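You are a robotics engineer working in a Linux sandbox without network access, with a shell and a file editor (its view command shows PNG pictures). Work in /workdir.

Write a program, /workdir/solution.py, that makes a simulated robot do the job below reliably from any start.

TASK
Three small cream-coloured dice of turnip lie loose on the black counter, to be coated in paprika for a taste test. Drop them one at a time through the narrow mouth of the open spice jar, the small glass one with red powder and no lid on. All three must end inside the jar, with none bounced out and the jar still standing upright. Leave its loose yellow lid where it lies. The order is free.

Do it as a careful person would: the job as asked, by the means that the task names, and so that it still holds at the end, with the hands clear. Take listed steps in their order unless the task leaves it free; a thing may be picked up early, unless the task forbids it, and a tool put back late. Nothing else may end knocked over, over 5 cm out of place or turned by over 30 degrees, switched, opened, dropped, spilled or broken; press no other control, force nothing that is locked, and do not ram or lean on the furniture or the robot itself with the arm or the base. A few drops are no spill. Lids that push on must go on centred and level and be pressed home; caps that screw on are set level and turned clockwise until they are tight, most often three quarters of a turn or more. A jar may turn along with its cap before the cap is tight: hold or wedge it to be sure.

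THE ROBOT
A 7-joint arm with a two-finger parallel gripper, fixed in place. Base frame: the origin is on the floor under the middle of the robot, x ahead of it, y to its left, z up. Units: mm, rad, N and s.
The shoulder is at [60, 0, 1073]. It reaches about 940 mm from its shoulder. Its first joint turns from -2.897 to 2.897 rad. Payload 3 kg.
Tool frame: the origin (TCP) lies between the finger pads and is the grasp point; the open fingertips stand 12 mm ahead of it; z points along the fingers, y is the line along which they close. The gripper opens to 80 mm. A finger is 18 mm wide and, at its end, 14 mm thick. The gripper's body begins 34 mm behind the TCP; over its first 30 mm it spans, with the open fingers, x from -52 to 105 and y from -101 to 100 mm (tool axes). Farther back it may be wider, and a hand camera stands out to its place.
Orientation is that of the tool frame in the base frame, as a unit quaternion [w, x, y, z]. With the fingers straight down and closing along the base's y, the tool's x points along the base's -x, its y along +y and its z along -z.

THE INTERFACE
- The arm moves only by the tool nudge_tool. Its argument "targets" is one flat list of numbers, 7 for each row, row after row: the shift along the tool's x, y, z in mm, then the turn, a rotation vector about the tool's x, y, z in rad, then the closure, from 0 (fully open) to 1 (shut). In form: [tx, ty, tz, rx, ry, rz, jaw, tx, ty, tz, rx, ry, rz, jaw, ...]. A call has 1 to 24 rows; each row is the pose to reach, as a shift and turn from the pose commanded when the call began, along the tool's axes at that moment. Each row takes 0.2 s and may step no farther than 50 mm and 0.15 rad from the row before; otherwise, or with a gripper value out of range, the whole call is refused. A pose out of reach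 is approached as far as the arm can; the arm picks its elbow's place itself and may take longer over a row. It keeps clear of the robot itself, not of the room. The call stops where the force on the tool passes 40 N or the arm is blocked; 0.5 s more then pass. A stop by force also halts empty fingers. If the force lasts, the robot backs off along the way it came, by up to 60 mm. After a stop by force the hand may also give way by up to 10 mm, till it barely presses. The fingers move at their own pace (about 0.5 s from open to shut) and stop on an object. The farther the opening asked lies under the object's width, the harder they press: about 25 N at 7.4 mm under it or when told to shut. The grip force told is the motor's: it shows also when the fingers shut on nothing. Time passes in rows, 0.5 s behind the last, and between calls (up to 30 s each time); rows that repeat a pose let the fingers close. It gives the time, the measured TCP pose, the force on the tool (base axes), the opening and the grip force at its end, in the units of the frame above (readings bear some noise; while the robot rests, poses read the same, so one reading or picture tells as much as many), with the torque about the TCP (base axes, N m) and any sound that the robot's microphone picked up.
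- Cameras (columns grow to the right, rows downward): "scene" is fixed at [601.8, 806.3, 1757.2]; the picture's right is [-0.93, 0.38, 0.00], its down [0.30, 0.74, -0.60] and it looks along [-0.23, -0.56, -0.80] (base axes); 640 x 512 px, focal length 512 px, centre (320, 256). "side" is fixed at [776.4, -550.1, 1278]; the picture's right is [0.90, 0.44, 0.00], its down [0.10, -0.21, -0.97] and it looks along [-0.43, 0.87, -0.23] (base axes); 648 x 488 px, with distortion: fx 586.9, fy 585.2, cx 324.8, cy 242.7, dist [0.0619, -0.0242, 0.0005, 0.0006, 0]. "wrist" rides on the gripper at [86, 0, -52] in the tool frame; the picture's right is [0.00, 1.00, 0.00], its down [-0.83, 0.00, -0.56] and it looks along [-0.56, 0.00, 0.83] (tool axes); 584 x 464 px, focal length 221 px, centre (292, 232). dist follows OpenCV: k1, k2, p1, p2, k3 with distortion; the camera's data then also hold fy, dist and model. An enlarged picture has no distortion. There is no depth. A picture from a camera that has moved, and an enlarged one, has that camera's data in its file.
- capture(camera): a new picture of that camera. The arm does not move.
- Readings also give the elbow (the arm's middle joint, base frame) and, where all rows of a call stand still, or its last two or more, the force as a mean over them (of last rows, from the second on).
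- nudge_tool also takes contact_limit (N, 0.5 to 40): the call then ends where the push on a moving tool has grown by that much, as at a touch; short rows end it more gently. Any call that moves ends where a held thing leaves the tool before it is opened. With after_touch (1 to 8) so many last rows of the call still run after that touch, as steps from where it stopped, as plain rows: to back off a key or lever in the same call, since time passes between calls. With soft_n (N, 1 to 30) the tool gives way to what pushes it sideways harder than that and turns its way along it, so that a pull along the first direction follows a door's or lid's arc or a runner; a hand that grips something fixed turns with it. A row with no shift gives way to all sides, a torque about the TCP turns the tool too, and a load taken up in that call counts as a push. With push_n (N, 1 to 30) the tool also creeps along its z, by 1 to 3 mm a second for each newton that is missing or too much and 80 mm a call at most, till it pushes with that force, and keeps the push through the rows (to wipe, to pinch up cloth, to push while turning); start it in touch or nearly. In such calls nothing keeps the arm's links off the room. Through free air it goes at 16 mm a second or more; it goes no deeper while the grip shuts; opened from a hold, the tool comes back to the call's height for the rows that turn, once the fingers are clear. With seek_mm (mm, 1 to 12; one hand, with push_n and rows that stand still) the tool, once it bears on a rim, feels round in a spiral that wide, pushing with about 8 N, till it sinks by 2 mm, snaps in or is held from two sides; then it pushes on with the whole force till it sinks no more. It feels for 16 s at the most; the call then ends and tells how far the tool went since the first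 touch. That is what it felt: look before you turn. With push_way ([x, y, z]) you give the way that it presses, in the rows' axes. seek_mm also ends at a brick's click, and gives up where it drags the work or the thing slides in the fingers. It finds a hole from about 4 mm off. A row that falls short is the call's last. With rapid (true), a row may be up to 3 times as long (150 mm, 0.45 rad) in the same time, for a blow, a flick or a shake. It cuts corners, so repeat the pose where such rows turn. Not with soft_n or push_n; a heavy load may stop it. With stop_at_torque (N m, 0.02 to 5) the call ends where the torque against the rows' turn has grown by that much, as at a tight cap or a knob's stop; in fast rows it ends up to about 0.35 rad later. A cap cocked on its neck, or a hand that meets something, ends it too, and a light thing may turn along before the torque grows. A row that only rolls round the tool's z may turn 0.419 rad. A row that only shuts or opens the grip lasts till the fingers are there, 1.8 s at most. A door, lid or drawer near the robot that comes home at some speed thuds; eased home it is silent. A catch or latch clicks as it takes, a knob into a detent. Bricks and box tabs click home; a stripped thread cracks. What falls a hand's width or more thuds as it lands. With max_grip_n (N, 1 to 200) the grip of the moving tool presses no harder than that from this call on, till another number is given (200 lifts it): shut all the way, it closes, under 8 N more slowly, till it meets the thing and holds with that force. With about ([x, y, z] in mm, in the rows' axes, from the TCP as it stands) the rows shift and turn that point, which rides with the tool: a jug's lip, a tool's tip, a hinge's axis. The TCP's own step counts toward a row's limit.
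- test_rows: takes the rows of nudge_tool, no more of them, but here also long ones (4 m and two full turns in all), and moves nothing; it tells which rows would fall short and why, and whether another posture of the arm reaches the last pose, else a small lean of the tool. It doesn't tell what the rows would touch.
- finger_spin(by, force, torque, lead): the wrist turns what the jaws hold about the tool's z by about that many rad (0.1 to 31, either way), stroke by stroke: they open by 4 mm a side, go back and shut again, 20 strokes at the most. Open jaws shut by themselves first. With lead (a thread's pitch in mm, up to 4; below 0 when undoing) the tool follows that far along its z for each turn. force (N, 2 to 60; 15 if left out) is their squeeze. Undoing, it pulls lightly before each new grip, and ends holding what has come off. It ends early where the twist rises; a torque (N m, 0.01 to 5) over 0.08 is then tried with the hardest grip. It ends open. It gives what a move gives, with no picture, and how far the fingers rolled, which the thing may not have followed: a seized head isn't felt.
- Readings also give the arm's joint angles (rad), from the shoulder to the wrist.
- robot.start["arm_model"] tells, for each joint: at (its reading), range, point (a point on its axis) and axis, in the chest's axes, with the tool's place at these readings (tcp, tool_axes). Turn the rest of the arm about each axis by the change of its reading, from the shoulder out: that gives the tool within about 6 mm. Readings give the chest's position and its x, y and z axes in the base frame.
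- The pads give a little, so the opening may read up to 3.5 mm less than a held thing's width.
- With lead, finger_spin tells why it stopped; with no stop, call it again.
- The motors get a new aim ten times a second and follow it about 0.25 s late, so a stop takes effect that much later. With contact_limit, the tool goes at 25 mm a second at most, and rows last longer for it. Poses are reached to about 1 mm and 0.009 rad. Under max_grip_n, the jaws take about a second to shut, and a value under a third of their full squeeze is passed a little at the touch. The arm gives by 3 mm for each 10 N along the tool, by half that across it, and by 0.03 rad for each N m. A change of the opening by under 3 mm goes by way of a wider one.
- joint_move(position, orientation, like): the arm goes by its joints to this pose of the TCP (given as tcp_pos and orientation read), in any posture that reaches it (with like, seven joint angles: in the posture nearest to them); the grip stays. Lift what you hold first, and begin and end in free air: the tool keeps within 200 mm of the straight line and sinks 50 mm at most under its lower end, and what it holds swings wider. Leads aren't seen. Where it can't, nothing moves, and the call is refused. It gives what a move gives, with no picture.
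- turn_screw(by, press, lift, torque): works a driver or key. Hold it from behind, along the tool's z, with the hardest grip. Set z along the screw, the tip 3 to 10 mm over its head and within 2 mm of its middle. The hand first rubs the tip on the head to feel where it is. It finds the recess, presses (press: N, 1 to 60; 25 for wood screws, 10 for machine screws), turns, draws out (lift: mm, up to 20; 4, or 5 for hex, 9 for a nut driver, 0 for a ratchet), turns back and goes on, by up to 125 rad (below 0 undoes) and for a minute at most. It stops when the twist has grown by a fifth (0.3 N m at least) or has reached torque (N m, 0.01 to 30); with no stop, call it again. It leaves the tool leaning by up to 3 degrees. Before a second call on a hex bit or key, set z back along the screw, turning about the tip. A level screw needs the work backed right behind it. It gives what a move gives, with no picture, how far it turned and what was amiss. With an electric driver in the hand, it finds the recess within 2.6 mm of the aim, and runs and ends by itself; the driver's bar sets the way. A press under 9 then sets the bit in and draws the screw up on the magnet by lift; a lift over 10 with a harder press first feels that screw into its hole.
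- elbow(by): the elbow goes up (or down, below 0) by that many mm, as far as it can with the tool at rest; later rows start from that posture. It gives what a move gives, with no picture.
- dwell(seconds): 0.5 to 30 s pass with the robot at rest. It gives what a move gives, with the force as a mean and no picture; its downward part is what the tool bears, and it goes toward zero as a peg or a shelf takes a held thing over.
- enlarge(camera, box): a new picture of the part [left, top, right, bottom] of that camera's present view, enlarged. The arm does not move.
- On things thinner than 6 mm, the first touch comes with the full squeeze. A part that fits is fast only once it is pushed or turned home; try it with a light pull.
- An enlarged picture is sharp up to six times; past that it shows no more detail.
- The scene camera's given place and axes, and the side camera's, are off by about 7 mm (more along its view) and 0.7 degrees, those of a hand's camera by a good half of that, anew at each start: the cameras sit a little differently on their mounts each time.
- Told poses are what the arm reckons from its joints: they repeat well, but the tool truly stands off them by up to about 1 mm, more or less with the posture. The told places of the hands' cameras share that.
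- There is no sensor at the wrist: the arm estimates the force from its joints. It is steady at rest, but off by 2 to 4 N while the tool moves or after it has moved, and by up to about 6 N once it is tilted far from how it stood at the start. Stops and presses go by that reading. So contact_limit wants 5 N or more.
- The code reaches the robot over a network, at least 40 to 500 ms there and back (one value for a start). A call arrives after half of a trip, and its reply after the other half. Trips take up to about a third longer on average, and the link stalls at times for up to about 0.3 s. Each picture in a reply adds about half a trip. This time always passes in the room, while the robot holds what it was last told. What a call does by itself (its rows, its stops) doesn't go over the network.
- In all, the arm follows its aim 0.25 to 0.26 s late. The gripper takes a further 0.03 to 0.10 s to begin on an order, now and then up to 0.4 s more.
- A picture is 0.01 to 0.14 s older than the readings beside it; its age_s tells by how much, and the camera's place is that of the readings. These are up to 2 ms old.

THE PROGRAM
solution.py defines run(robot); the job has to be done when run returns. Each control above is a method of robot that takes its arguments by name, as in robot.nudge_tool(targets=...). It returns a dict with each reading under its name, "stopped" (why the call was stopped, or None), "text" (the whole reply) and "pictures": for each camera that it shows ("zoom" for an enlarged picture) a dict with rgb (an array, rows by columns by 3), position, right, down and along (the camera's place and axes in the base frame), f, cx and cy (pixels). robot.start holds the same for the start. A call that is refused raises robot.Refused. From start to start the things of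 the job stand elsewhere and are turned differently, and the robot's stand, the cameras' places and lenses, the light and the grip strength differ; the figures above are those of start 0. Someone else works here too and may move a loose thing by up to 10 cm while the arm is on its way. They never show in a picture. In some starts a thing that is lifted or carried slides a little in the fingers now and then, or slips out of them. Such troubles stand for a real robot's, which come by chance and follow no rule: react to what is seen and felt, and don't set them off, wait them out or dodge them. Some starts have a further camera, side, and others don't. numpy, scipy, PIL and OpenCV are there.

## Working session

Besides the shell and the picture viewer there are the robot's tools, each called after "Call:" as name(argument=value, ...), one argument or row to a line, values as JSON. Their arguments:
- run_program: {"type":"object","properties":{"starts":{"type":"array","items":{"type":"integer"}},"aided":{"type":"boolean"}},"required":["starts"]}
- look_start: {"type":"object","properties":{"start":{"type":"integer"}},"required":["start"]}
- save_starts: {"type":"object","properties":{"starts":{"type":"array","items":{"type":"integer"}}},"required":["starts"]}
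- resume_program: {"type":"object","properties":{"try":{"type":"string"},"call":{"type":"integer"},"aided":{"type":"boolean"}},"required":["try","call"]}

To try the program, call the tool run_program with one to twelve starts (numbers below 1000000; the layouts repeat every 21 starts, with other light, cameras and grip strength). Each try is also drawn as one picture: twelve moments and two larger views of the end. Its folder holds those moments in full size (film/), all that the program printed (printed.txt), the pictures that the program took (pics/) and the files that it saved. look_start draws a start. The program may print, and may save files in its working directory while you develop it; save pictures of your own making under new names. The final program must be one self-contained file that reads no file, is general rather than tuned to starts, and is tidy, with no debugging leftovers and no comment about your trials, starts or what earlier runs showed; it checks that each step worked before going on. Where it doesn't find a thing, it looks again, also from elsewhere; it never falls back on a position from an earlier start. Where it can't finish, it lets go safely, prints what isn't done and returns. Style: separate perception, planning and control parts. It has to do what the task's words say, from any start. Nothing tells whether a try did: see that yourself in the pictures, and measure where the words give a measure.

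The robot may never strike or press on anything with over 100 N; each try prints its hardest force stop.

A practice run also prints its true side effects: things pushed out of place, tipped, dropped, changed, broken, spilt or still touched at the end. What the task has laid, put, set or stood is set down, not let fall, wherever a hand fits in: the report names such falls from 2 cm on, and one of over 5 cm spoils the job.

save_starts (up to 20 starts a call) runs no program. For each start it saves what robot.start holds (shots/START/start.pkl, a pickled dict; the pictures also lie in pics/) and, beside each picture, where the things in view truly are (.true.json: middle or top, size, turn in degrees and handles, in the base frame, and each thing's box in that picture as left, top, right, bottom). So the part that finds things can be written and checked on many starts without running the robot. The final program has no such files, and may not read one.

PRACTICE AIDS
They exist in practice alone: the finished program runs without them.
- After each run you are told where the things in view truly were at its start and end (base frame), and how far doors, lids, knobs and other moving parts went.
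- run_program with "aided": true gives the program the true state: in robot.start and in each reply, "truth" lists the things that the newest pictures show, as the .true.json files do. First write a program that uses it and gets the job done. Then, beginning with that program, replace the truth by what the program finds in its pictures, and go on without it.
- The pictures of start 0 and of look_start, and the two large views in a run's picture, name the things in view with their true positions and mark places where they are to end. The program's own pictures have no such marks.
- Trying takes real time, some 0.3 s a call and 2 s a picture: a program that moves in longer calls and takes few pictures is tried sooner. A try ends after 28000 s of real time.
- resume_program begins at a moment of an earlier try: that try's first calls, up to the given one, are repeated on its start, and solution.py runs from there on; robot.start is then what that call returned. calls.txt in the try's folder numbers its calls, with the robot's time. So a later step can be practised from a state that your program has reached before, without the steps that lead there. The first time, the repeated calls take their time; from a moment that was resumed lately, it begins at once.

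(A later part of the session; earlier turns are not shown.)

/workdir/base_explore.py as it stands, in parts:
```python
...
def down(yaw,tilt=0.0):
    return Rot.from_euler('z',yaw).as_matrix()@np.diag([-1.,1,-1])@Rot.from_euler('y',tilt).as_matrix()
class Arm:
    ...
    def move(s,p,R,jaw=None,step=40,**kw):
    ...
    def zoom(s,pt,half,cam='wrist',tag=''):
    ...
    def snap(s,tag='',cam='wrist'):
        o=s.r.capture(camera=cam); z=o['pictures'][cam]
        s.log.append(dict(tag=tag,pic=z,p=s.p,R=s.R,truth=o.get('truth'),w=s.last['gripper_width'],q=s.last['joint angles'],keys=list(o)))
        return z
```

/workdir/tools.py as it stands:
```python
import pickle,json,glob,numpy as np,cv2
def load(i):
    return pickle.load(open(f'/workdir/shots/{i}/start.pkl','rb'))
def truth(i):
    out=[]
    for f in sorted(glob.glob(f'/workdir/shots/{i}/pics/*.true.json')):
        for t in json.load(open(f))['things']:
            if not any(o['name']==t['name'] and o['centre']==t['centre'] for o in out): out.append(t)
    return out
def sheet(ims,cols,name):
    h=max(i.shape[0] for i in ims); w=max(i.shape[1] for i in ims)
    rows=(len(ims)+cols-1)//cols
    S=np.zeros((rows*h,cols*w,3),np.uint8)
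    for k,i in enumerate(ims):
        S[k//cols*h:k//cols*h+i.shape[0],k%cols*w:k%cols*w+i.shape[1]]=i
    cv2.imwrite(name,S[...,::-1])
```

Call:
run_program(
  starts=[0],
  aided=true,
)

```text
start 0: the program ran to its end; ended at 43 s after 30 calls; force stops 0; side effects: none; picture: runs/005_start0/film.png
truly, at the start (base frame, mm): turnip chunk middle [643.0, 538.0, 918.0], turned -46.0 degrees; paprika jar middle [555.0, 206.0, 960.0], turned 19.0 degrees; turnip chunk middle [434.0, 578.0, 917.0], turned -77.0 degrees; turnip chunk middle [554.0, 6.0, 918.0], turned -170.0 degrees
truly, at the end (base frame, mm): turnip chunk middle [643.0, 538.0, 918.0], turned -46.0 degrees; paprika jar middle [555.0, 206.0, 960.0], turned 19.0 degrees; turnip chunk middle [434.0, 578.0, 917.0], turned -77.0 degrees; turnip chunk middle [554.0, 6.0, 918.0], turned -170.0 degrees; lid middle [580.0, 100.0, 919.0], turned -90.0 degrees; front right knob middle [710.0, 600.0, 930.0], turned to 0.0 degrees (shut 0.0, open 240.0); onion slice middle [872.0, 356.0, 937.0], turned -158.0 degrees; onion slice middle [883.0, 342.0, 937.0], turned -148.0 degrees; onion slice middle [887.0, 397.0, 943.0], turned 141.0 degrees; onion slice middle [887.0, 374.0, 933.0], turned -168.0 degrees; onion slice middle [894.0, 321.0, 938.0], turned -128.0 degrees; onion slice middle [884.0, 345.0, 921.0], turned -149.0 degrees; onion slice middle [888.0, 401.0, 933.0], turned 162.0 degrees; onion slice middle [897.0, 371.0, 928.0], turned 175.0 degrees; onion slice middle [898.0, 318.0, 931.0], turned -131.0 degrees; onion slice middle [902.0, 418.0, 945.0], turned 111.0 degrees
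truly, parts that move: top utensil unit drawer slides from 0 (shut) to 475 (open) mm: 0 at the start, 0 to 0 on the way, 0 at the end; front right knob turns from 0 (shut) to 240 (open) degrees: 0 at the start, 0 to 0 on the way, 0 at the end
['stopped', 'text', 'taken', 'truth', 'pictures']
{'stopped': None, 'text': 'every row is in reach', 'every row is in reach': '', 'truth': [{'name': 'turnip chunk', 'centre': [643.0, 538.0, 918.0], 'size': [21.0, 22.0, 16.0], 'yaw': -46.0, 'tilt': 0, 'foot_top_z': [910.0, 926.0]}, {'name': 'paprika jar', 'centre': [555.0, 206.0, 960.0], 'size': [43.0, 43.0, 100.0], 'yaw': 19.0, 'tilt': 0, 'foot_top_z': [910.0, 1010.0]}, {'name': 'turnip chunk', 'centre': [434.0, 578.0, 917.0], 'size': [21.0, 24.0, 14.0], 'yaw': -77.0, 'tilt': 0, 'foot_top_z': [910.0, 925.0]}, {'name': 'turnip chunk', 'centre': [554.0, 6.0, 918.0], 'size': [22.0, 24.0, 16.0], 'yaw': -170.0, 'tilt': 0, 'foot_top_z': [910.0, 926.0]}, {'name': 'lid', 'centre': [580.0, 100.0, 919.0], 'size': [39.0, 39.0, 18.0], 'yaw': -90.0, 'tilt': 0, 'foot_top_z': [910.0, 928.0]}, {'name': 'front right knob', 'centre': [710.0, 600.0, 930.0], 'handles': [[710.0, 600.0, 939.0]], 'moves': 'turns', 'axis': [0.0, 0.0, 1.0], 'pivot': [710.0, 600.0, 919.0], 'now': 0.0, 'shut_open': [0.0, 240.0]}, {'name': 'onion slice', 'centre': [872.0, 356.0, 937.0], 'size': [64.0, 18.0, 13.0], 'yaw': -158.0, 'tilt': 37, 'foot_top_z': [916.0, 959.0]}, {'name': 'onion slice', 'centre': [883.0, 342.0, 937.0], 'size': [74.0, 22.0, 16.0], 'yaw': -148.0, 'tilt': 8, 'foot_top_z': [924.0, 949.0]}, {'name': 'onion slice', 'centre': [887.0, 397.0, 943.0], 'size': [76.0, 22.0, 16.0], 'yaw': 141.0, 'tilt': 169, 'foot_top_z': [928.0, 958.0]}, {'name': 'onion slice', 'centre': [887.0, 374.0, 933.0], 'size': [75.0, 23.0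, 15.0], 'yaw': -168.0, 'tilt': 157, 'foot_top_z': [912.0, 955.0]}, {'name': 'onion slice', 'centre': [894.0, 321.0, 938.0], 'size': [73.0, 21.0, 14.0], 'yaw': -128.0, 'tilt': 24, 'foot_top_z': [926.0, 950.0]}, {'name': 'onion slice', 'centre': [884.0, 345.0, 921.0], 'size': [72.0, 31.0, 15.0], 'yaw': -149.0, 'tilt': 13, 'foot_top_z': [910.0, 932.0]}, {'name': 'onion slice', 'centre': [888.0, 401.0, 933.0], 'size': [69.0, 26.0, 15.0], 'yaw': 162.0, 'tilt': 22, 'foot_top_z': [913.0, 953.0]}, {'name': 'onion slice', 'centre': [897.0, 371.0, 928.0], 'size': [75.0, 31.0, 15.0], 'yaw': 175.0, 'tilt': 166, 'foot_top_z': [912.0, 943.0]}, {'name': 'onion slice', 'centre': [898.0, 318.0, 931.0], 'size': [65.0, 30.0, 14.0], 'yaw': -131.0, 'tilt': 17, 'foot_top_z': [920.0, 942.0]}, {'name': 'onion slice', 'centre': [902.0, 418.0, 945.0], 'size': [70.0, 14.0, 13.0], 'yaw': 111.0, 'tilt': 31, 'foot_top_z': [921.0, 968.0]}], 'pictures': {}}
```

```bash
cd /workdir; python3 -c "
from tools import *
L=pickle.load(open('runs/005_start0/log.pkl','rb'))
ims=[]
for l in L[:3]:
    P=l['pic']; im=P['rgb'].copy()
    def pr(x):
        v=l['p']+l['R']@np.array(x,float)-P['position']; return (int(round(P['cx']+P['f']*(v@P['right'])/(v@P['along']))),int(round(P['cy']+P['f']*(v@P['down'])/(v@P['along']))))
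    v=l['R'].T@(l['p']-P['position']); ax=0 if abs(v[1])>abs(v[0]) else 1
    print(v, l['w'])
    for a in range(-120,121,20):
        for z in range(-140,21,20):
            x=[0,0,z]; x[ax]=a; cv2.circle(im,pr(x),2,(255,0,0) if (a==0 or z==0) else (0,255,0),-1)
    ims.append(im)
sheet(ims,3,'pics/a.png')
sheet([cv2.resize(l['pic']['rgb'],None,fx=.6,fy=.6) for l in L[3:]],5,'pics/b.png')
"
```

```text
[-5.56251942e-01  6.68692066e+02  8.13008098e+01] 80.1
[-670.1507004     1.22241089   77.79366597] 80.1
[669.12154653   2.1506665   76.86397465] 39.9
```

View /workdir/pics/a.png

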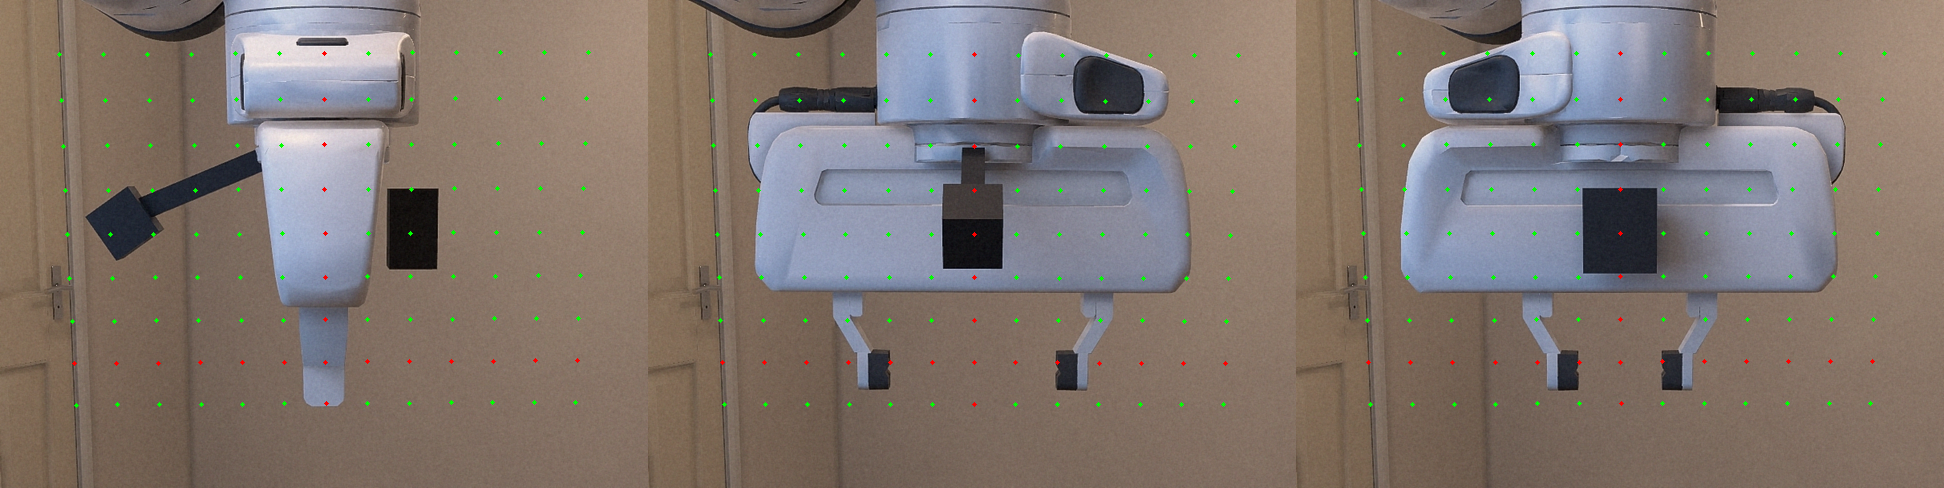

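View /workdir/pics/b.png

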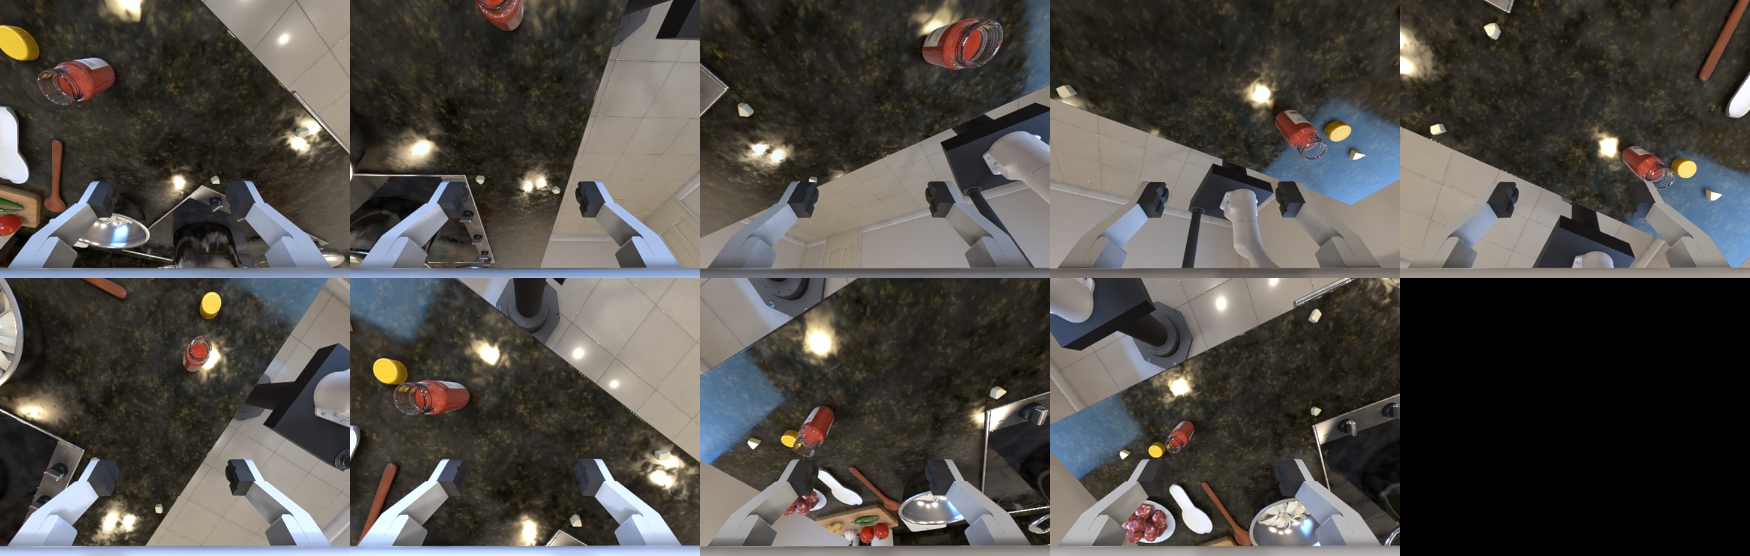

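```bash
cd /workdir; cat > cal_test.py <<'E'
from tools import *
import time,itertools
from scipy.spatial.transform import Rotation as Rot
from scipy.optimize import least_squares
class View:
    def __init__(s,P,corr=np.zeros(6)):
        s.P=P; s.rgb=P['rgb']; A=np.stack([P['right'],P['down'],P['along']],1); u,_,v=np.linalg.svd(A); s.A0=u@v; s.c0=np.array(P['position'])
        s.f=P['f']; s.pp=np.array([P['cx'],P['cy']])-0.5; s.set(corr)
    def set(s,corr): s.A=s.A0@Rot.from_rotvec(corr[3:6]).as_matrix(); s.c=s.c0+s.A0@corr[:3]
    def proj(s,X):
        v=(X-s.c)@s.A; return s.f*v[...,:2]/np.maximum(v[...,2:],1e-3)+s.pp
    def plane(s,uv,z):
        d=np.concatenate([(uv-s.pp)/s.f,np.ones(uv.shape[:-1]+(1,))],-1)@s.A.T
        return s.c+d*((z-s.c[2])/d[...,2:])
def ortho(V,G):
    uv=V.proj(G).astype(np.float32)
    g=V.rgb.astype(np.float32); 
    o=cv2.remap(g,uv[...,0],uv[...,1],cv2.INTER_CUBIC)
    H,W=g.shape[:2]
    d=np.linalg.norm(G-V.c,axis=-1); 
    ok=(uv[...,0]>2)&(uv[...,0]<W-3)&(uv[...,1]>2)&(uv[...,1]<H*0.62)&((V.c[2]-G[...,2])/d>0.55)&(cv2.GaussianBlur(o.max(-1),(0,0),1.5)<120)
    t=o[...,0]+o[...,1]-o[...,2]
    t=cv2.GaussianBlur(t,(0,0),1.2)-cv2.GaussianBlur(t,(0,0),5)
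    return t,ok
def match(Vs,c,half=250,z=910):
    xs=np.arange(-half,half+1.); G=np.stack(list(np.meshgrid(c[0]+xs,c[1]+xs))+[np.full((len(xs),)*2,z)],-1)
    O=[ortho(V,G) for V in Vs]; h,s=16,12; M=[]
    E=[cv2.erode(o[1].astype(np.uint8),np.ones((2*h+9,)*2),borderValue=0) for o in O]
    for i,j in itertools.combinations(range(len(Vs)),2):
        a,b=[],[]
        for y in range(h+s,len(xs)-h-s,24):
            for x in range(h+s,len(xs)-h-s,24):
                if not(E[i][y,x] and E[j][y,x]): continue
                r=cv2.matchTemplate(O[j][0][y-h-s:y+h+s+1,x-h-s:x+h+s+1],O[i][0][y-h:y+h+1,x-h:x+h+1],cv2.TM_CCOEFF_NORMED)
                _,m,_,(u,v)=cv2.minMaxLoc(r)
                if m<0.65 or not(0<u<2*s and 0<v<2*s): continue
                du=0.5*(r[v,u-1]-r[v,u+1])/(r[v,u-1]-2*m+r[v,u+1]); dv=0.5*(r[v-1,u]-r[v+1,u])/(r[v-1,u]-2*m+r[v+1,u])
                a.append(G[y,x]); b.append(G[y,x]+[u-s+du,v-s+dv,0])
        if len(a)>3: M.append((i,j,Vs[i].proj(np.array(a)),Vs[j].proj(np.array(b))))
    return M
def solve(Vs,M,x0,freez):
    def res(x):
        for V in Vs: V.set(x)
        z=910+x[6]
        return np.concatenate([(Vs[i].plane(a,z)-Vs[j].plane(b,z))[:,:2].ravel() for i,j,a,b in M]+[x[:3]/10,x[3:6]/0.02,[x[6]*(0.01 if freez else 30)]])
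    r=least_squares(res,x0,loss='soft_l1',f_scale=0.3,x_scale=[1,1,1,.005,.005,.005,1]); e=res(r.x)
    return r.x,np.median(abs(e)),len(e)//2
if __name__=='__main__':
    L=pickle.load(open('runs/005_start0/log.pkl','rb'))[3:]
    for sel in(range(9),[0,1,2,3],[4,5,6,7,8],[0,2,4,6],[1,3,5,7,8]):
      for fz in(0,1):
        Vs=[View(L[i]['pic']) for i in sel]; x=np.zeros(7); t=time.time()
        for it in range(2):
            M=match(Vs,[530,330]); x,e,n=solve(Vs,M,x,fz)
        print(list(sel),np.round(x[:3],2),np.round(np.degrees(x[3:6]),3),round(x[6],2),round(e,3),n,round(time.time()-t,1))
E
python3 cal_test.py
```

```text
[0, 1, 2, 3, 4, 5, 6, 7, 8] [2.43 0.36 4.94] [-0.27  -0.008  0.114] 1.29 0.124 3265 2.4
[0, 1, 2, 3, 4, 5, 6, 7, 8] [2.44 0.49 5.09] [-0.262 -0.011  0.113] 1.68 0.12 3265 2.3
[0, 1, 2, 3] [ 2.49 -2.61 15.9 ] [-0.208 -0.08   0.225] 0.0 0.072 514 0.5
[0, 1, 2, 3] [0. 0. 0.] [0. 0. 0.] 0.0 0.0 3 0.6
[4, 5, 6, 7, 8] [ 2.52 -0.33  4.63] [-0.363 -0.018  0.118] 0.39 0.095 793 0.7
[4, 5, 6, 7, 8] [2.54 0.11 4.86] [-0.326 -0.025  0.133] 1.49 0.087 792 0.7
[0, 2, 4, 6] [2.48 0.33 4.8 ] [-0.201 -0.029  0.106] 0.0 0.1 489 0.5
[0, 2, 4, 6] [2.48 0.46 5.07] [-0.208 -0.03   0.108] 0.67 0.104 486 0.5
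[1, 3, 5, 7, 8] [2.44 0.38 4.32] [-0.266 -0.     0.13 ] 0.83 0.132 936 0.8
[1, 3, 5, 7, 8] [2.49 1.02 4.7 ] [-0.203 -0.009  0.116] 2.12 0.119 939 0.8
```

```bash
cd /workdir; cat base_explore.py > solution.py; cat >> solution.py <<'E'
def run(robot):
    A=Arm(robot)
    T=robot.start['truth']
    dice=[t for t in T if t['name']=='turnip chunk']
    c=np.array([330,480,1130.])
    for yaw,tilt,dz in((-1,0,0),(0,0.45,40),(1.0,0,0),(2.0,0.45,-30),(3.0,0,0),(1.5,0.3,80)):
        A.move(c+[0,0,dz],down(1.0+yaw,tilt)); A.snap('cal')
    for k,t in enumerate(dice):
        c=np.array(t['centre']); az=np.arctan2(c[1],c[0]-60)
        ys=np.linspace(-1.8,3.4,9)
        for j,y in enumerate(ys if k%2==0 else ys[::-1]):
            R=down(az+y)
            A.move([c[0],c[1],1030]+R@[90,0,0],R); A.zoom(c,20,tag=f'die{k}')
            if j%4==0:
                A.move([c[0],c[1],1030]+R@[-86,0,0],R); A.zoom(c,20,tag=f'die{k}')
    A.quiet=False
    p=A.p+[0,0,20]; R=A.R
    for i in range(5): A.move(p,R)
    pickle.dump(A.log,open('log.pkl','wb'))
E
```

```text
(no output)
```

Call:
run_program(
  starts=[17],
  aided=true,
)

```text
start 17: the program ran to its end; ended at 102 s after 89 calls; force stops 0; side effects: none; picture: runs/006_start17/film.png
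truly, at the start (base frame, mm): turnip chunk middle [362.0, 621.0, 918.0], turned 22.0 degrees; paprika jar middle [257.0, 538.0, 960.0], turned -177.0 degrees; turnip chunk middle [346.0, 482.0, 917.0], turned 17.0 degrees; turnip chunk middle [244.0, 428.0, 918.0], turned 168.0 degrees; lid middle [445.0, 445.0, 919.0], turned -45.0 degrees
truly, at the end (base frame, mm): turnip chunk middle [362.0, 621.0, 918.0], turned 22.0 degrees; paprika jar middle [257.0, 538.0, 960.0], turned -177.0 degrees; turnip chunk middle [346.0, 482.0, 917.0], turned 17.0 degrees; turnip chunk middle [244.0, 428.0, 918.0], turned 168.0 degrees; lid middle [445.0, 445.0, 919.0], turned -45.0 degrees
truly, parts that move: top utensil unit drawer slides from 0 (shut) to 475 (open) mm: 0 at the start, 0 to 0 on the way, 0 at the end; front right knob turns from 0 (shut) to 240 (open) degrees: 0 at the start, 0 to 0 on the way, 0 at the end
move [ 230.5  342.9 1049.6] -> [ 230.7  342.9 1050. ] err [0.2 0.  0.4] [0. 0. 0.] None 97.9 [] 80.1 [-0.6, -0.3, -0.1]
move [ 230.5  342.9 1049.6] -> [ 230.5  343.2 1048.7] err [ 0.   0.3 -0.9] [0. 0. 0.] None 99.0 [] 80.1 [0.3, -0.8, 0.1]
move [ 230.5  342.9 1049.6] -> [ 230.4  343.  1049.8] err [-0.1  0.1  0.2] [0. 0. 0.] None 100.1 [] 80.1 [-0.1, -1.2, 0.7]
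move [ 230.5  342.9 1049.6] -> [ 230.4  343.  1049.7] err [-0.1  0.1  0.1] [0. 0. 0.] None 101.2 [] 80.1 [-0.3, -1.6, 0.9]
move [ 230.5  342.9 1049.6] -> [ 230.4  343.  1049.7] err [-0.1  0.1  0.1] [0. 0. 0.] None 102.3 [] 80.1 [0.1, -1.6, 1.2]
```

```bash
cd /workdir; cat > hull_test.py <<'E'
from cal_test import *
from scipy.spatial import HalfspaceIntersection, ConvexHull
L=pickle.load(open('runs/006_start17/log.pkl','rb'))
Vs=[View(l['pic']) for l in L if l['tag']=='cal']; x=np.zeros(7)
for it in range(2):
    M=match(Vs,[330,480]); x,e,n=solve(Vs,M,x,1)
print(np.round(x[:3],2),np.round(np.degrees(x[3:6]),3),x[6],e,n)
sheet([cv2.resize(l['pic']['rgb'],None,fx=.27,fy=.27,interpolation=cv2.INTER_AREA) for l in L if l['tag']!='cal'],12,'pics/a.png')
pickle.dump(x,open('cal17.pkl','wb'))
E
python3 hull_test.py; python3 -c "import matplotlib; print(matplotlib.__version__)"
```

```text
[0.48 1.59 0.13] [-0.251 -0.417 -0.486] 0.6231450009315564 0.11319712357339995 1075Traceback (most recent call last):
  File "<string>", line 1, in <module>
    import matplotlib; print(matplotlib.__version__)
    ^^^^^^^^^^^^^^^^^
ModuleNotFoundError: No module named 'matplotlib'
```

View /workdir/pics/a.png

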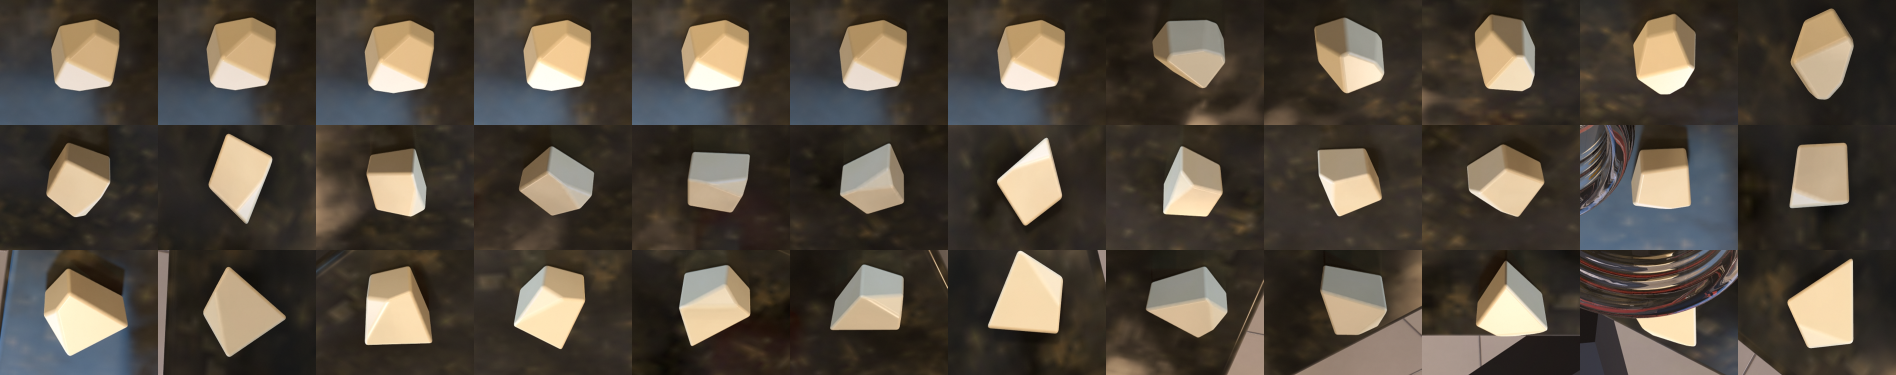

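```bash
cd /workdir; cat > hull_test.py <<'E'
from cal_test import *
from scipy.spatial import HalfspaceIntersection, ConvexHull
from scipy.optimize import minimize
L=pickle.load(open('runs/006_start17/log.pkl','rb')); x=pickle.load(open('cal17.pkl','rb')); Z=910+x[6]
T=[t for t in truth(17) if t['name']=='turnip chunk']
def sil(V,c):
    g=cv2.GaussianBlur(V.rgb[...,0].astype(np.float32),(0,0),1.2); u=V.proj(c).astype(int)
    m=(g>105).astype(np.uint8); m=cv2.morphologyEx(m,cv2.MORPH_OPEN,np.ones((7,7)))
    n,lab=cv2.connectedComponents(m); m=(lab==lab[u[1],u[0]]).astype(np.uint8)
    ct=max(cv2.findContours(m,cv2.RETR_EXTERNAL,cv2.CHAIN_APPROX_NONE)[0],key=cv2.contourArea); h=cv2.convexHull(ct)
    return h[:,0].astype(float),cv2.contourArea(ct)/cv2.contourArea(h)
def planes(V,poly,c):
    d=np.c_[(poly-V.pp)/V.f,np.ones(len(poly))]@V.A.T; n=np.cross(d,np.roll(d,-1,0)); n/=np.linalg.norm(n,axis=1)[:,None]
    n*=-np.sign(n@(c-V.c))[:,None]; return np.c_[n,-n@V.c]
def mec(P):
    (a,b),r=cv2.minEnclosingCircle((P[:,:2]-P[0,:2]).astype(np.float32)*100); return np.array([a,b])/100+P[0,:2],r/100
if __name__=='__main__':
  ims=[]; models=[]
  for k,t in enumerate(T):
    c=np.array(t['centre']); Hs=[[0,0,-1,Z],[0,0,1,-Z-t['size'][2]-.3]]
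    for j,l in enumerate([l for l in L if l['tag']==f'die{k}']):
        V=View(l['pic'],x); p,s=sil(V,c)
        if s<0.975 or (k,j) in((2,10),(2,9),(1,10)): continue
        Hs+=list(planes(V,cv2.approxPolyDP(p.astype(np.float32),1.0,True)[:,0].astype(float),c))
    P=HalfspaceIntersection(np.array(Hs),c).intersections; cc,r=mec(P)
    P0=(P-[c[0],c[1],Z])@Rot.from_euler('z',t['yaw'],degrees=True).as_matrix(); models.append(P0)
    print(k,'mec',cc-c[:2],2*r,'ext',P0.min(0).round(1),P0.max(0).round(1),'diam3d',np.linalg.norm(P[:,None]-P,axis=-1).max(),'vol',ConvexHull(P).volume)
    eq=ConvexHull(P0).equations; im=np.zeros((500,500,3),np.uint8); g=(np.mgrid[0:500,0:500][::-1].transpose(1,2,0)-250)/15*[1,-1]
    for z,col in((1,(255,0,0)),(4,(255,160,0)),(7,(255,255,0)),(10,(0,255,0)),(13,(0,200,255)),(t['size'][2]-.7,(255,255,255))):
        m=((g@eq[:,:2].T+eq[:,2]*z+eq[:,3]).max(-1)<0).astype(np.uint8)
        cv2.drawContours(im,cv2.findContours(m,0,1)[0],-1,col,1)
    cc,r=mec(P0); cv2.circle(im,(int(250+15*cc[0]),int(250-15*cc[1])),int(15*15.15),(120,120,120),1)
    ims.append(im)
  sheet(ims,3,'pics/a.png'); pickle.dump(models,open('models.pkl','wb'))
E
python3 hull_test.py
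```

```text
0 mec [ 1.13910268 -0.2264633 ] 23.78186279296875 ext [-10.1 -10.7   0. ] [10.3 10.5 16.3] diam3d 26.237676347081994 vol 4226.034998151911
1 mec [-1.8984475   0.28287993] 23.2031005859375 ext [-10.1 -10.2   0. ] [ 9.8 11.9 14.3] diam3d 24.74351124978973 vol 3246.5066546872454
2 mec [1.76274367 0.24826016] 25.3572607421875 ext [-10.1 -11.7   0. ] [11.  10.8 16.3] diam3d 27.684379775620616 vol 4397.770985015411
```

View /workdir/pics/a.png

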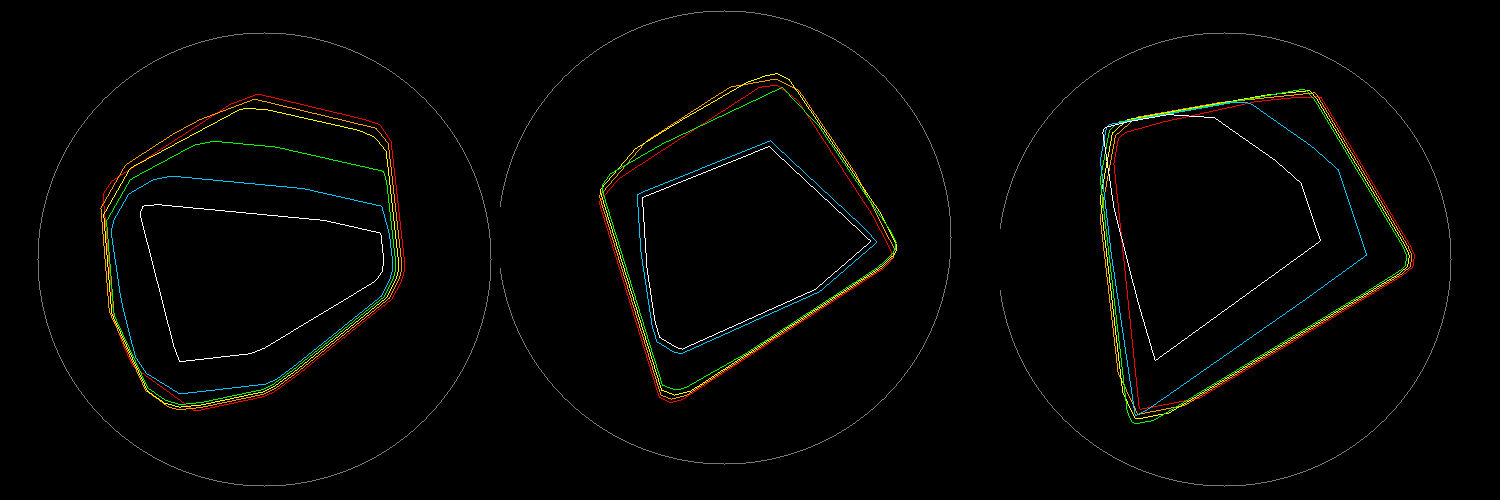

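```bash
cd /workdir; cat base_explore.py > solution.py; python3 - >> solution.py <<'E'
import pickle,numpy as np,cv2
M=pickle.load(open('models.pkl','rb')); out={}
for P,key in zip(M,(22*21,21*24,22*24)):
    a=np.radians(np.arange(0,180,2)); Q=P[P[:,2]>4]
    w=[np.ptp(Q[:,:2]@[np.cos(t),np.sin(t)]) for t in a]; k=int(np.argmin(w))
    (x,y),r=cv2.minEnclosingCircle(P[:,:2].astype(np.float32))
    n=np.array([np.cos(a[k]),np.sin(a[k])]); s=Q[:,:2]@n; c=np.array([x,y]); g=c+n*((s.max()+s.min())/2-c@n)
    out[key]=(float(a[k]),float(w[k]),[float(v) for v in g],[x,y])
print('G=',out)
E
cat >> solution.py <<'E'
def run(robot):
    A=Arm(robot); A.quiet=False
    T=robot.start['truth']
    jar=[np.array(t['centre']) for t in T if t['name']=='paprika jar'][0]
    for t in [t for t in T if t['name']=='turnip chunk']:
        a,w,g,m=G[int(t['size'][0]*t['size'][1])]; y=np.radians(t['yaw']); Rz=Rot.from_euler('z',y).as_matrix()
        c=np.array(t['centre'][:2]+[910+4.5+12]); pg=c+Rz@[*g,0]; off=Rz@[m[0]-g[0],m[1]-g[1],0]
        az=np.arctan2(c[1],c[0]-60); yaw=az+(a+y-np.pi/2-az+np.pi/2)%np.pi-np.pi/2; R=down(yaw)
        A.move(pg+[0,0,125],down(az),jaw=1-(w+16)/80); A.move(pg+[0,0,125],R); A.move(pg,R); A.move(pg,R); A.zoom(pg-[0,0,6],22,tag='open')
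        A.move(pg,R,jaw=1,max_grip_n=6); print(w,A.last['finger_force']); A.move(pg,R); print(A.last['finger_force']); A.zoom(pg-[0,0,6],22,tag='shut')
        A.move(pg+[0,0,125],R)
        pj=jar+[0,0,50+12+1.5]-off
        A.move(pj+[0,0,25],R); A.move(pj+[0,0,25],R); A.zoom(A.p-[0,0,6],22,tag='over'); A.move(pj,R); A.zoom(jar+[0,0,45],35,'side',tag='side')
        A.move(pj,R,jaw=1-(w+12)/80); print(A.last['text'][-200:]); A.move(pj+[0,0,25],R); A.move(pj+[0,0,25]-R@[86,0,0],R); A.zoom(jar+[0,0,50],28,tag='top'); A.zoom(jar,60,'side',tag='side')
        print([ (t['centre'],t['tilt']) for t in A.log[-1]['truth']+A.log[-2]['truth'] if t['name'] in('turnip chunk','paprika jar')])
    pickle.dump(A.log,open('log.pkl','wb'))
E
grep ^G= solution.py
```

```text
G= {462: (2.059488517353309, 17.373055233416043, [0.3949365086648734, 0.4473361958872364], [0.971322774887085, -0.6366887092590332]), 504: (2.1642082724729685, 15.712811729597568, [-2.0258775982916313, 1.2600942548444107], [-1.732788324356079, 0.8255715370178223]), 528: (2.0943951023931953, 18.672075901107725, [-2.8785530960707373, 1.479431498390118], [-1.6726053953170776, -0.6093311905860901])}
```

Call:
run_program(
  starts=[17],
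  aided=true,
)

```text
start 17: the program ran to its end; ended at 60 s after 57 calls; force stops 4, the hardest at 56 N; side effects: paprika jar tipped; paprika jar was pushed out of place; picture: runs/007_start17/film.png
truly, at the start (base frame, mm): turnip chunk middle [362.0, 621.0, 918.0], turned 22.0 degrees; paprika jar middle [257.0, 538.0, 960.0], turned -177.0 degrees; turnip chunk middle [346.0, 482.0, 917.0], turned 17.0 degrees; turnip chunk middle [244.0, 428.0, 918.0], turned 168.0 degrees; lid middle [445.0, 445.0, 919.0], turned -45.0 degrees
truly, at the end (base frame, mm): turnip chunk middle [221.0, 544.0, 930.0], turned 106.0 degrees; paprika jar middle [190.0, 549.0, 932.0], turned -98.0 degrees; turnip chunk middle [346.0, 483.0, 917.0], turned 22.0 degrees; turnip chunk middle [255.0, 539.0, 918.0], turned 168.0 degrees; lid middle [445.0, 445.0, 919.0], turned -45.0 degrees; spoon rest middle [622.0, 601.0, 924.0], turned 48.0 degrees; onion slice middle [448.0, 898.0, 945.0], turned 156.0 degrees; lamb piece middle [675.0, 463.0, 932.0], turned -75.0 degrees; steel bowl middle [503.0, 881.0, 949.0], turned -45.0 degrees; wooden spoon middle [612.0, 732.0, 915.0], turned 51.0 degrees; front right knob middle [184.0, 891.0, 930.0], turned to 0.0 degrees (shut 0.0, open 240.0); lamb piece middle [707.0, 461.0, 952.0], turned -43.0 degrees; onion slice middle [551.0, 896.0, 933.0], turned 11.0 degrees; lamb piece middle [711.0, 427.0, 933.0], turned -15.0 degrees; side plate middle [725.0, 477.0, 920.0], turned -45.0 degrees; onion slice middle [515.0, 923.0, 934.0], turned 77.0 degrees
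truly, parts that move: top utensil unit drawer slides from 0 (shut) to 475 (open) mm: 0 at the start, 0 to 0 on the way, 0 at the end; front right knob turns from 0 (shut) to 240 (open) degrees: 0 at the start, 0 to 0 on the way, 0 at the end; second utensil unit drawer slides from 0 (shut) to 475 (open) mm: 0 at the start, 0 to 0 on the way, 0 at the end
9 -0.65  0.8 ] [0.0014 0.0043 0.0033] None 51.1 [] 18.9 [-1.1, -0.1, 0.5]
move [ 257.7  535.7 1048.5] -> [ 257.5  535.6 1047.6] err [-0.25 -0.11 -0.9 ] [-0.002  -0.0003  0.0033] None 52.6 [] 18.9 [0.2, 0.3, 0.8]
move [ 257.7  535.7 1048.5] -> [ 257.3  535.8 1048.6] err [-0.45  0.09  0.1 ] [-0.002  -0.0003 -0.0049] None 53.7 [] 18.9 [-0.2, -1.1, 0.5]
zoom over [241, 269, 342, 370] {'position': array([ 174.9,  510. , 1100.6]), 'right': array([-0.3051,  0.9523, -0.0015]), 'down': array([0.7871, 0.253 , 0.5625]), 'along': array([ 0.5361,  0.1703, -0.8268]), 'f': 1016.7, 'cx': 294.3, 'cy': -170.0, 'age_s': 0.046, 'rgb': (464, 584, 3)} None
move [ 257.7  535.7 1023.5] -> [ 257.7  536.3 1023.7] err [-0.05  0.59  0.2 ] [-0.0013 -0.0043 -0.001 ] None 55.1 [] 18.9 [-0.1, 0.3, 1.8]
zoom side [357, 294, 410, 347] {'position': array([ 961.5,  617.6, 1255.9]), 'right': array([-0.221 ,  0.9753,  0.    ]), 'down': array([ 0.1981,  0.0449, -0.9792]), 'along': array([-0.9549, -0.2164, -0.2031]), 'f': 5195.1, 'cx': -214.7, 'cy': -472.2, 'age_s': 0.033, 'rgb': (488, 648, 3)} None
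move [ 257.7  535.7 1023.5] -> [ 258.4  535.6 1023.6] err [ 0.65 -0.11  0.1 ] [0.0056 0.0029 0.001 ] None 56.5 [] 30.9 [0.3, 1.0, 0.2]
allow a turn about the tool's z of: [1.047, -4.538]
chest position: [-0.1, 0.1, 1073.1]
chest axes: [[1.0, 0.0, 0.0], [0.0, 1.0, 0.0], [0.0, 0.0, 1.0]]
heard: thud
stops so far: 4, the hardest at 56 N
move [ 257.7  535.7 1048.5] -> [ 257.4  535.5 1048.8] err [-0.35 -0.21  0.3 ] [ 0.0006 -0.0039 -0.001 ] None 57.6 [] 30.9 [0.1, 1.5, 0.3]
move [ 339.5  562.3 1048.5] -> [ 339.6  562.9 1048.2] err [ 0.06  0.62 -0.3 ] [-0.0029  0.0056  0.001 ] None 59.1 [] 30.9 [0.3, 0.4, 0.9]
zoom top [214, -4, 382, 163] {'position': array([ 256.9,  536.6, 1100. ]), 'right': array([-0.3121,  0.9501, -0.0038]), 'down': array([0.7821, 0.2592, 0.5668]), 'along': array([ 0.5394,  0.1739, -0.8238]), 'f': 630.0, 'cx': 274.9, 'cy': 660.4, 'age_s': 0.045, 'rgb': (464, 584, 3)} None
zoom side [338, 307, 428, 398] {'position': array([ 961.5,  617.6, 1255.9]), 'right': array([-0.221 ,  0.9753,  0.    ]), 'down': array([ 0.1981,  0.0449, -0.9792]), 'along': array([-0.9549, -0.2164, -0.2031]), 'f': 3036.9, 'cx': 12.1, 'cy': -345.6, 'age_s': 0.027, 'rgb': (488, 648, 3)} None
[([221.0, 544.0, 930.0], 102), ([190.0, 549.0, 932.0], 90), ([346.0, 483.0, 917.0], 0), ([255.0, 539.0, 918.0], 0), ([221.0, 544.0, 930.0], 102), ([190.0, 549.0, 932.0], 90), ([346.0, 483.0, 917.0], 0), ([255.0, 539.0, 918.0], 0)]
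```

```bash
cd /workdir; grep -v '^zoom' runs/007_start17/printed.txt | grep -v '^chest' | cut -c1-200 | sed 's/err \[[^]]*\] \[[^]]*\]//' | head -48; python3 -c "
from tools import *
L=pickle.load(open('runs/007_start17/log.pkl','rb'))
sheet([cv2.resize(l['pic']['rgb'],None,fx=.5,fy=.5,interpolation=cv2.INTER_AREA) for l in L],6,'pics/a.png')"
```

```text
move [ 362.2  621.6 1051.5] -> [ 362.1  621.3 1051.1]  None 2.6 [] 33.6 [0.9, -0.1, -1.3]
move [ 362.2  621.6 1051.5] -> [ 362.   621.4 1051.6]  None 4.0 [] 33.6 [0.3, 0.1, 0.5]
move [362.2 621.6 926.5] -> [361.6 622.3 926.9]  None 5.7 [] 33.6 [0.9, 1.8, -0.3]
move [362.2 621.6 926.5] -> [362.7 621.6 926.7]  None 6.8 [] 33.6 [0.5, 0.4, -0.3]
move [362.2 621.6 926.5] -> [362.  621.2 926.5]  None 8.7 [] 17.4 [0.9, 1.2, 0.6]
17.373055233416043 3.9
move [362.2 621.6 926.5] -> [362.2 621.7 926.7]  None 10.3 [] 17.1 [-0.5, 0.5, 0.1]
7.6
move [ 362.2  621.6 1051.5] -> [ 362.6  621.1 1051.3]  None 12.3 [] 17.1 [-0.8, 1.5, 1.5]
move [ 256.1  538.8 1048.5] -> [ 255.2  540.  1047.9]  None 14.1 [] 17.1 [-0.2, -0.5, 0.0]
move [ 256.1  538.8 1048.5] -> [ 256.   539.2 1049. ]  None 15.2 [] 17.1 [-0.5, 0.3, 0.9]
move [ 256.1  538.8 1023.5] -> [ 256.4  537.9 1023.9]  None 16.6 [] 17.1 [0.0, 0.0, 0.7]
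move [ 256.1  538.8 1023.5] -> [ 256.2  539.1 1023. ]  None 18.0 [] 29.1 [-0.7, 0.7, 0.9]
977, 0.349]
elbow: [102.2, 114.0, 1375.9]
joints allow a turn about the tool's z of: [1.745, -4.014]
move [ 256.1  538.8 1048.5] -> [ 256.3  539.1 1048.4]  None 19.1 [] 29.1 [0.4, 0.8, -0.7]
move [ 311.3  604.7 1048.5] -> [ 310.9  604.  1048.4]  None 20.6 [] 29.1 [-0.4, 0.5, -0.6]
[([257.0, 537.0, 922.0], 0), ([257.0, 538.0, 960.0], 0), ([346.0, 482.0, 917.0], 0), ([244.0, 428.0, 918.0], 0), ([257.0, 537.0, 922.0], 0), ([257.0, 538.0, 960.0], 0), ([346.0, 482.0, 917.0], 0), ([2
move [ 343.7  482.6 1051.5] -> [ 343.3  482.6 1051. ]  None 22.8 [] 31.2 [-0.7, 1.4, 0.9]
move [ 343.7  482.6 1051.5] -> [ 344.   482.8 1052.1]  None 24.1 [] 31.2 [-0.6, -0.9, 1.3]
move [343.7 482.6 926.5] -> [343.2 482.8 974.7]  stopped in row 4: the force on the tool passed its limit at 40 N (the readings are from after the stop
move [343.7 482.6 926.5] -> [346.8 487.4 970.2]  stopped in row 3: the force on the tool passed its limit at 43 N (the readings are from after the stop); 
move [343.7 482.6 926.5] -> [348.  487.7 967.7]  stopped in row 3: the force on the tool passed its limit at 56 N (the readings are from after the stop); 
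15.712811729597568 0.0
move [343.7 482.6 926.5] -> [350.4 488.7 961.4]  stopped in row 3: the force on the tool passed its limit at 45 N (the readings are from after the stop
0.0
move [ 343.7  482.6 1051.5] -> [ 343.7  482.5 1054.8]  None 31.2 [] 0.0 [0.6, 0.3, -1.3]
move [ 256.6  538.3 1048.5] -> [ 256.   537.6 1047.3]  None 32.7 [] 0.0 [-1.1, -0.1, -0.8]
move [ 256.6  538.3 1048.5] -> [ 257.2  538.8 1049.3]  None 33.8 [] 0.0 [-1.1, -0.1, 0.9]
move [ 256.6  538.3 1023.5] -> [ 256.6  538.2 1023.1]  None 35.2 [] 0.0 [-1.0, -0.7, 0.9]
move [ 256.6  538.3 1023.5] -> [ 256.4  538.3 1024. ]  None 36.5 [] 27.9 [0.0, -0.6, 0.6]
5.9]
joints allow a turn about the tool's z of: [1.745, -4.014]
stops so far: 4, the hardest at 56 N
move [ 256.6  538.3 1048.5] -> [ 256.5  538.4 1048. ]  None 37.6 [] 27.9 [0.4, 0.1, 1.5]
move [ 310.7  605.2 1048.5] -> [ 310.7  605.5 1048.5]  None 39.1 [] 27.9 [-1.0, -0.4, 1.4]
[([221.0, 544.0, 930.0], 102), ([190.0, 549.0, 932.0], 90), ([346.0, 483.0, 917.0], 0), ([244.0, 428.0, 918.0], 0), ([221.0, 544.0, 930.0], 102), ([190.0, 549.0, 932.0], 90), ([346.0, 483.0, 917.0], 0
move [ 246.5  426.  1051.5] -> [ 246.   425.4 1050.5]  None 41.6 [] 35.1 [0.8, -0.3, 1.3]
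move [ 246.5  426.  1051.5] -> [ 246.5  426.2 1051.9]  None 43.9 [] 35.1 [-0.7, 0.5, 0.4]
move [246.5 426.  926.5] -> [246.  426.7 926.7]  None 45.5 [] 35.1 [0.2, 0.0, 0.3]
move [246.5 426.  926.5] -> [247.3 425.7 926.8]  None 46.7 [] 35.1 [0.6, 0.8, 1.0]
move [246.5 426.  926.5] -> [246.3 425.9 926.1]  None 48.1 [] 23.1 [0.1, 0.0, -0.9]
18.672075901107725 0.0
move [246.5 426.  926.5] -> [246.4 425.9 926.1]  None 49.2 [] 18.9 [-1.2, 1.0, 0.7]
8.0
move [ 246.5  426.  1051.5] -> [ 246.8  425.3 1052.3]  None 51.1 [] 18.9 [-1.1, -0.1, 0.5]
move [ 257.7  535.7 1048.5] -> [ 257.5  535.6 1047.6]  None 52.6 [] 18.9 [0.2, 0.3, 0.8]
```

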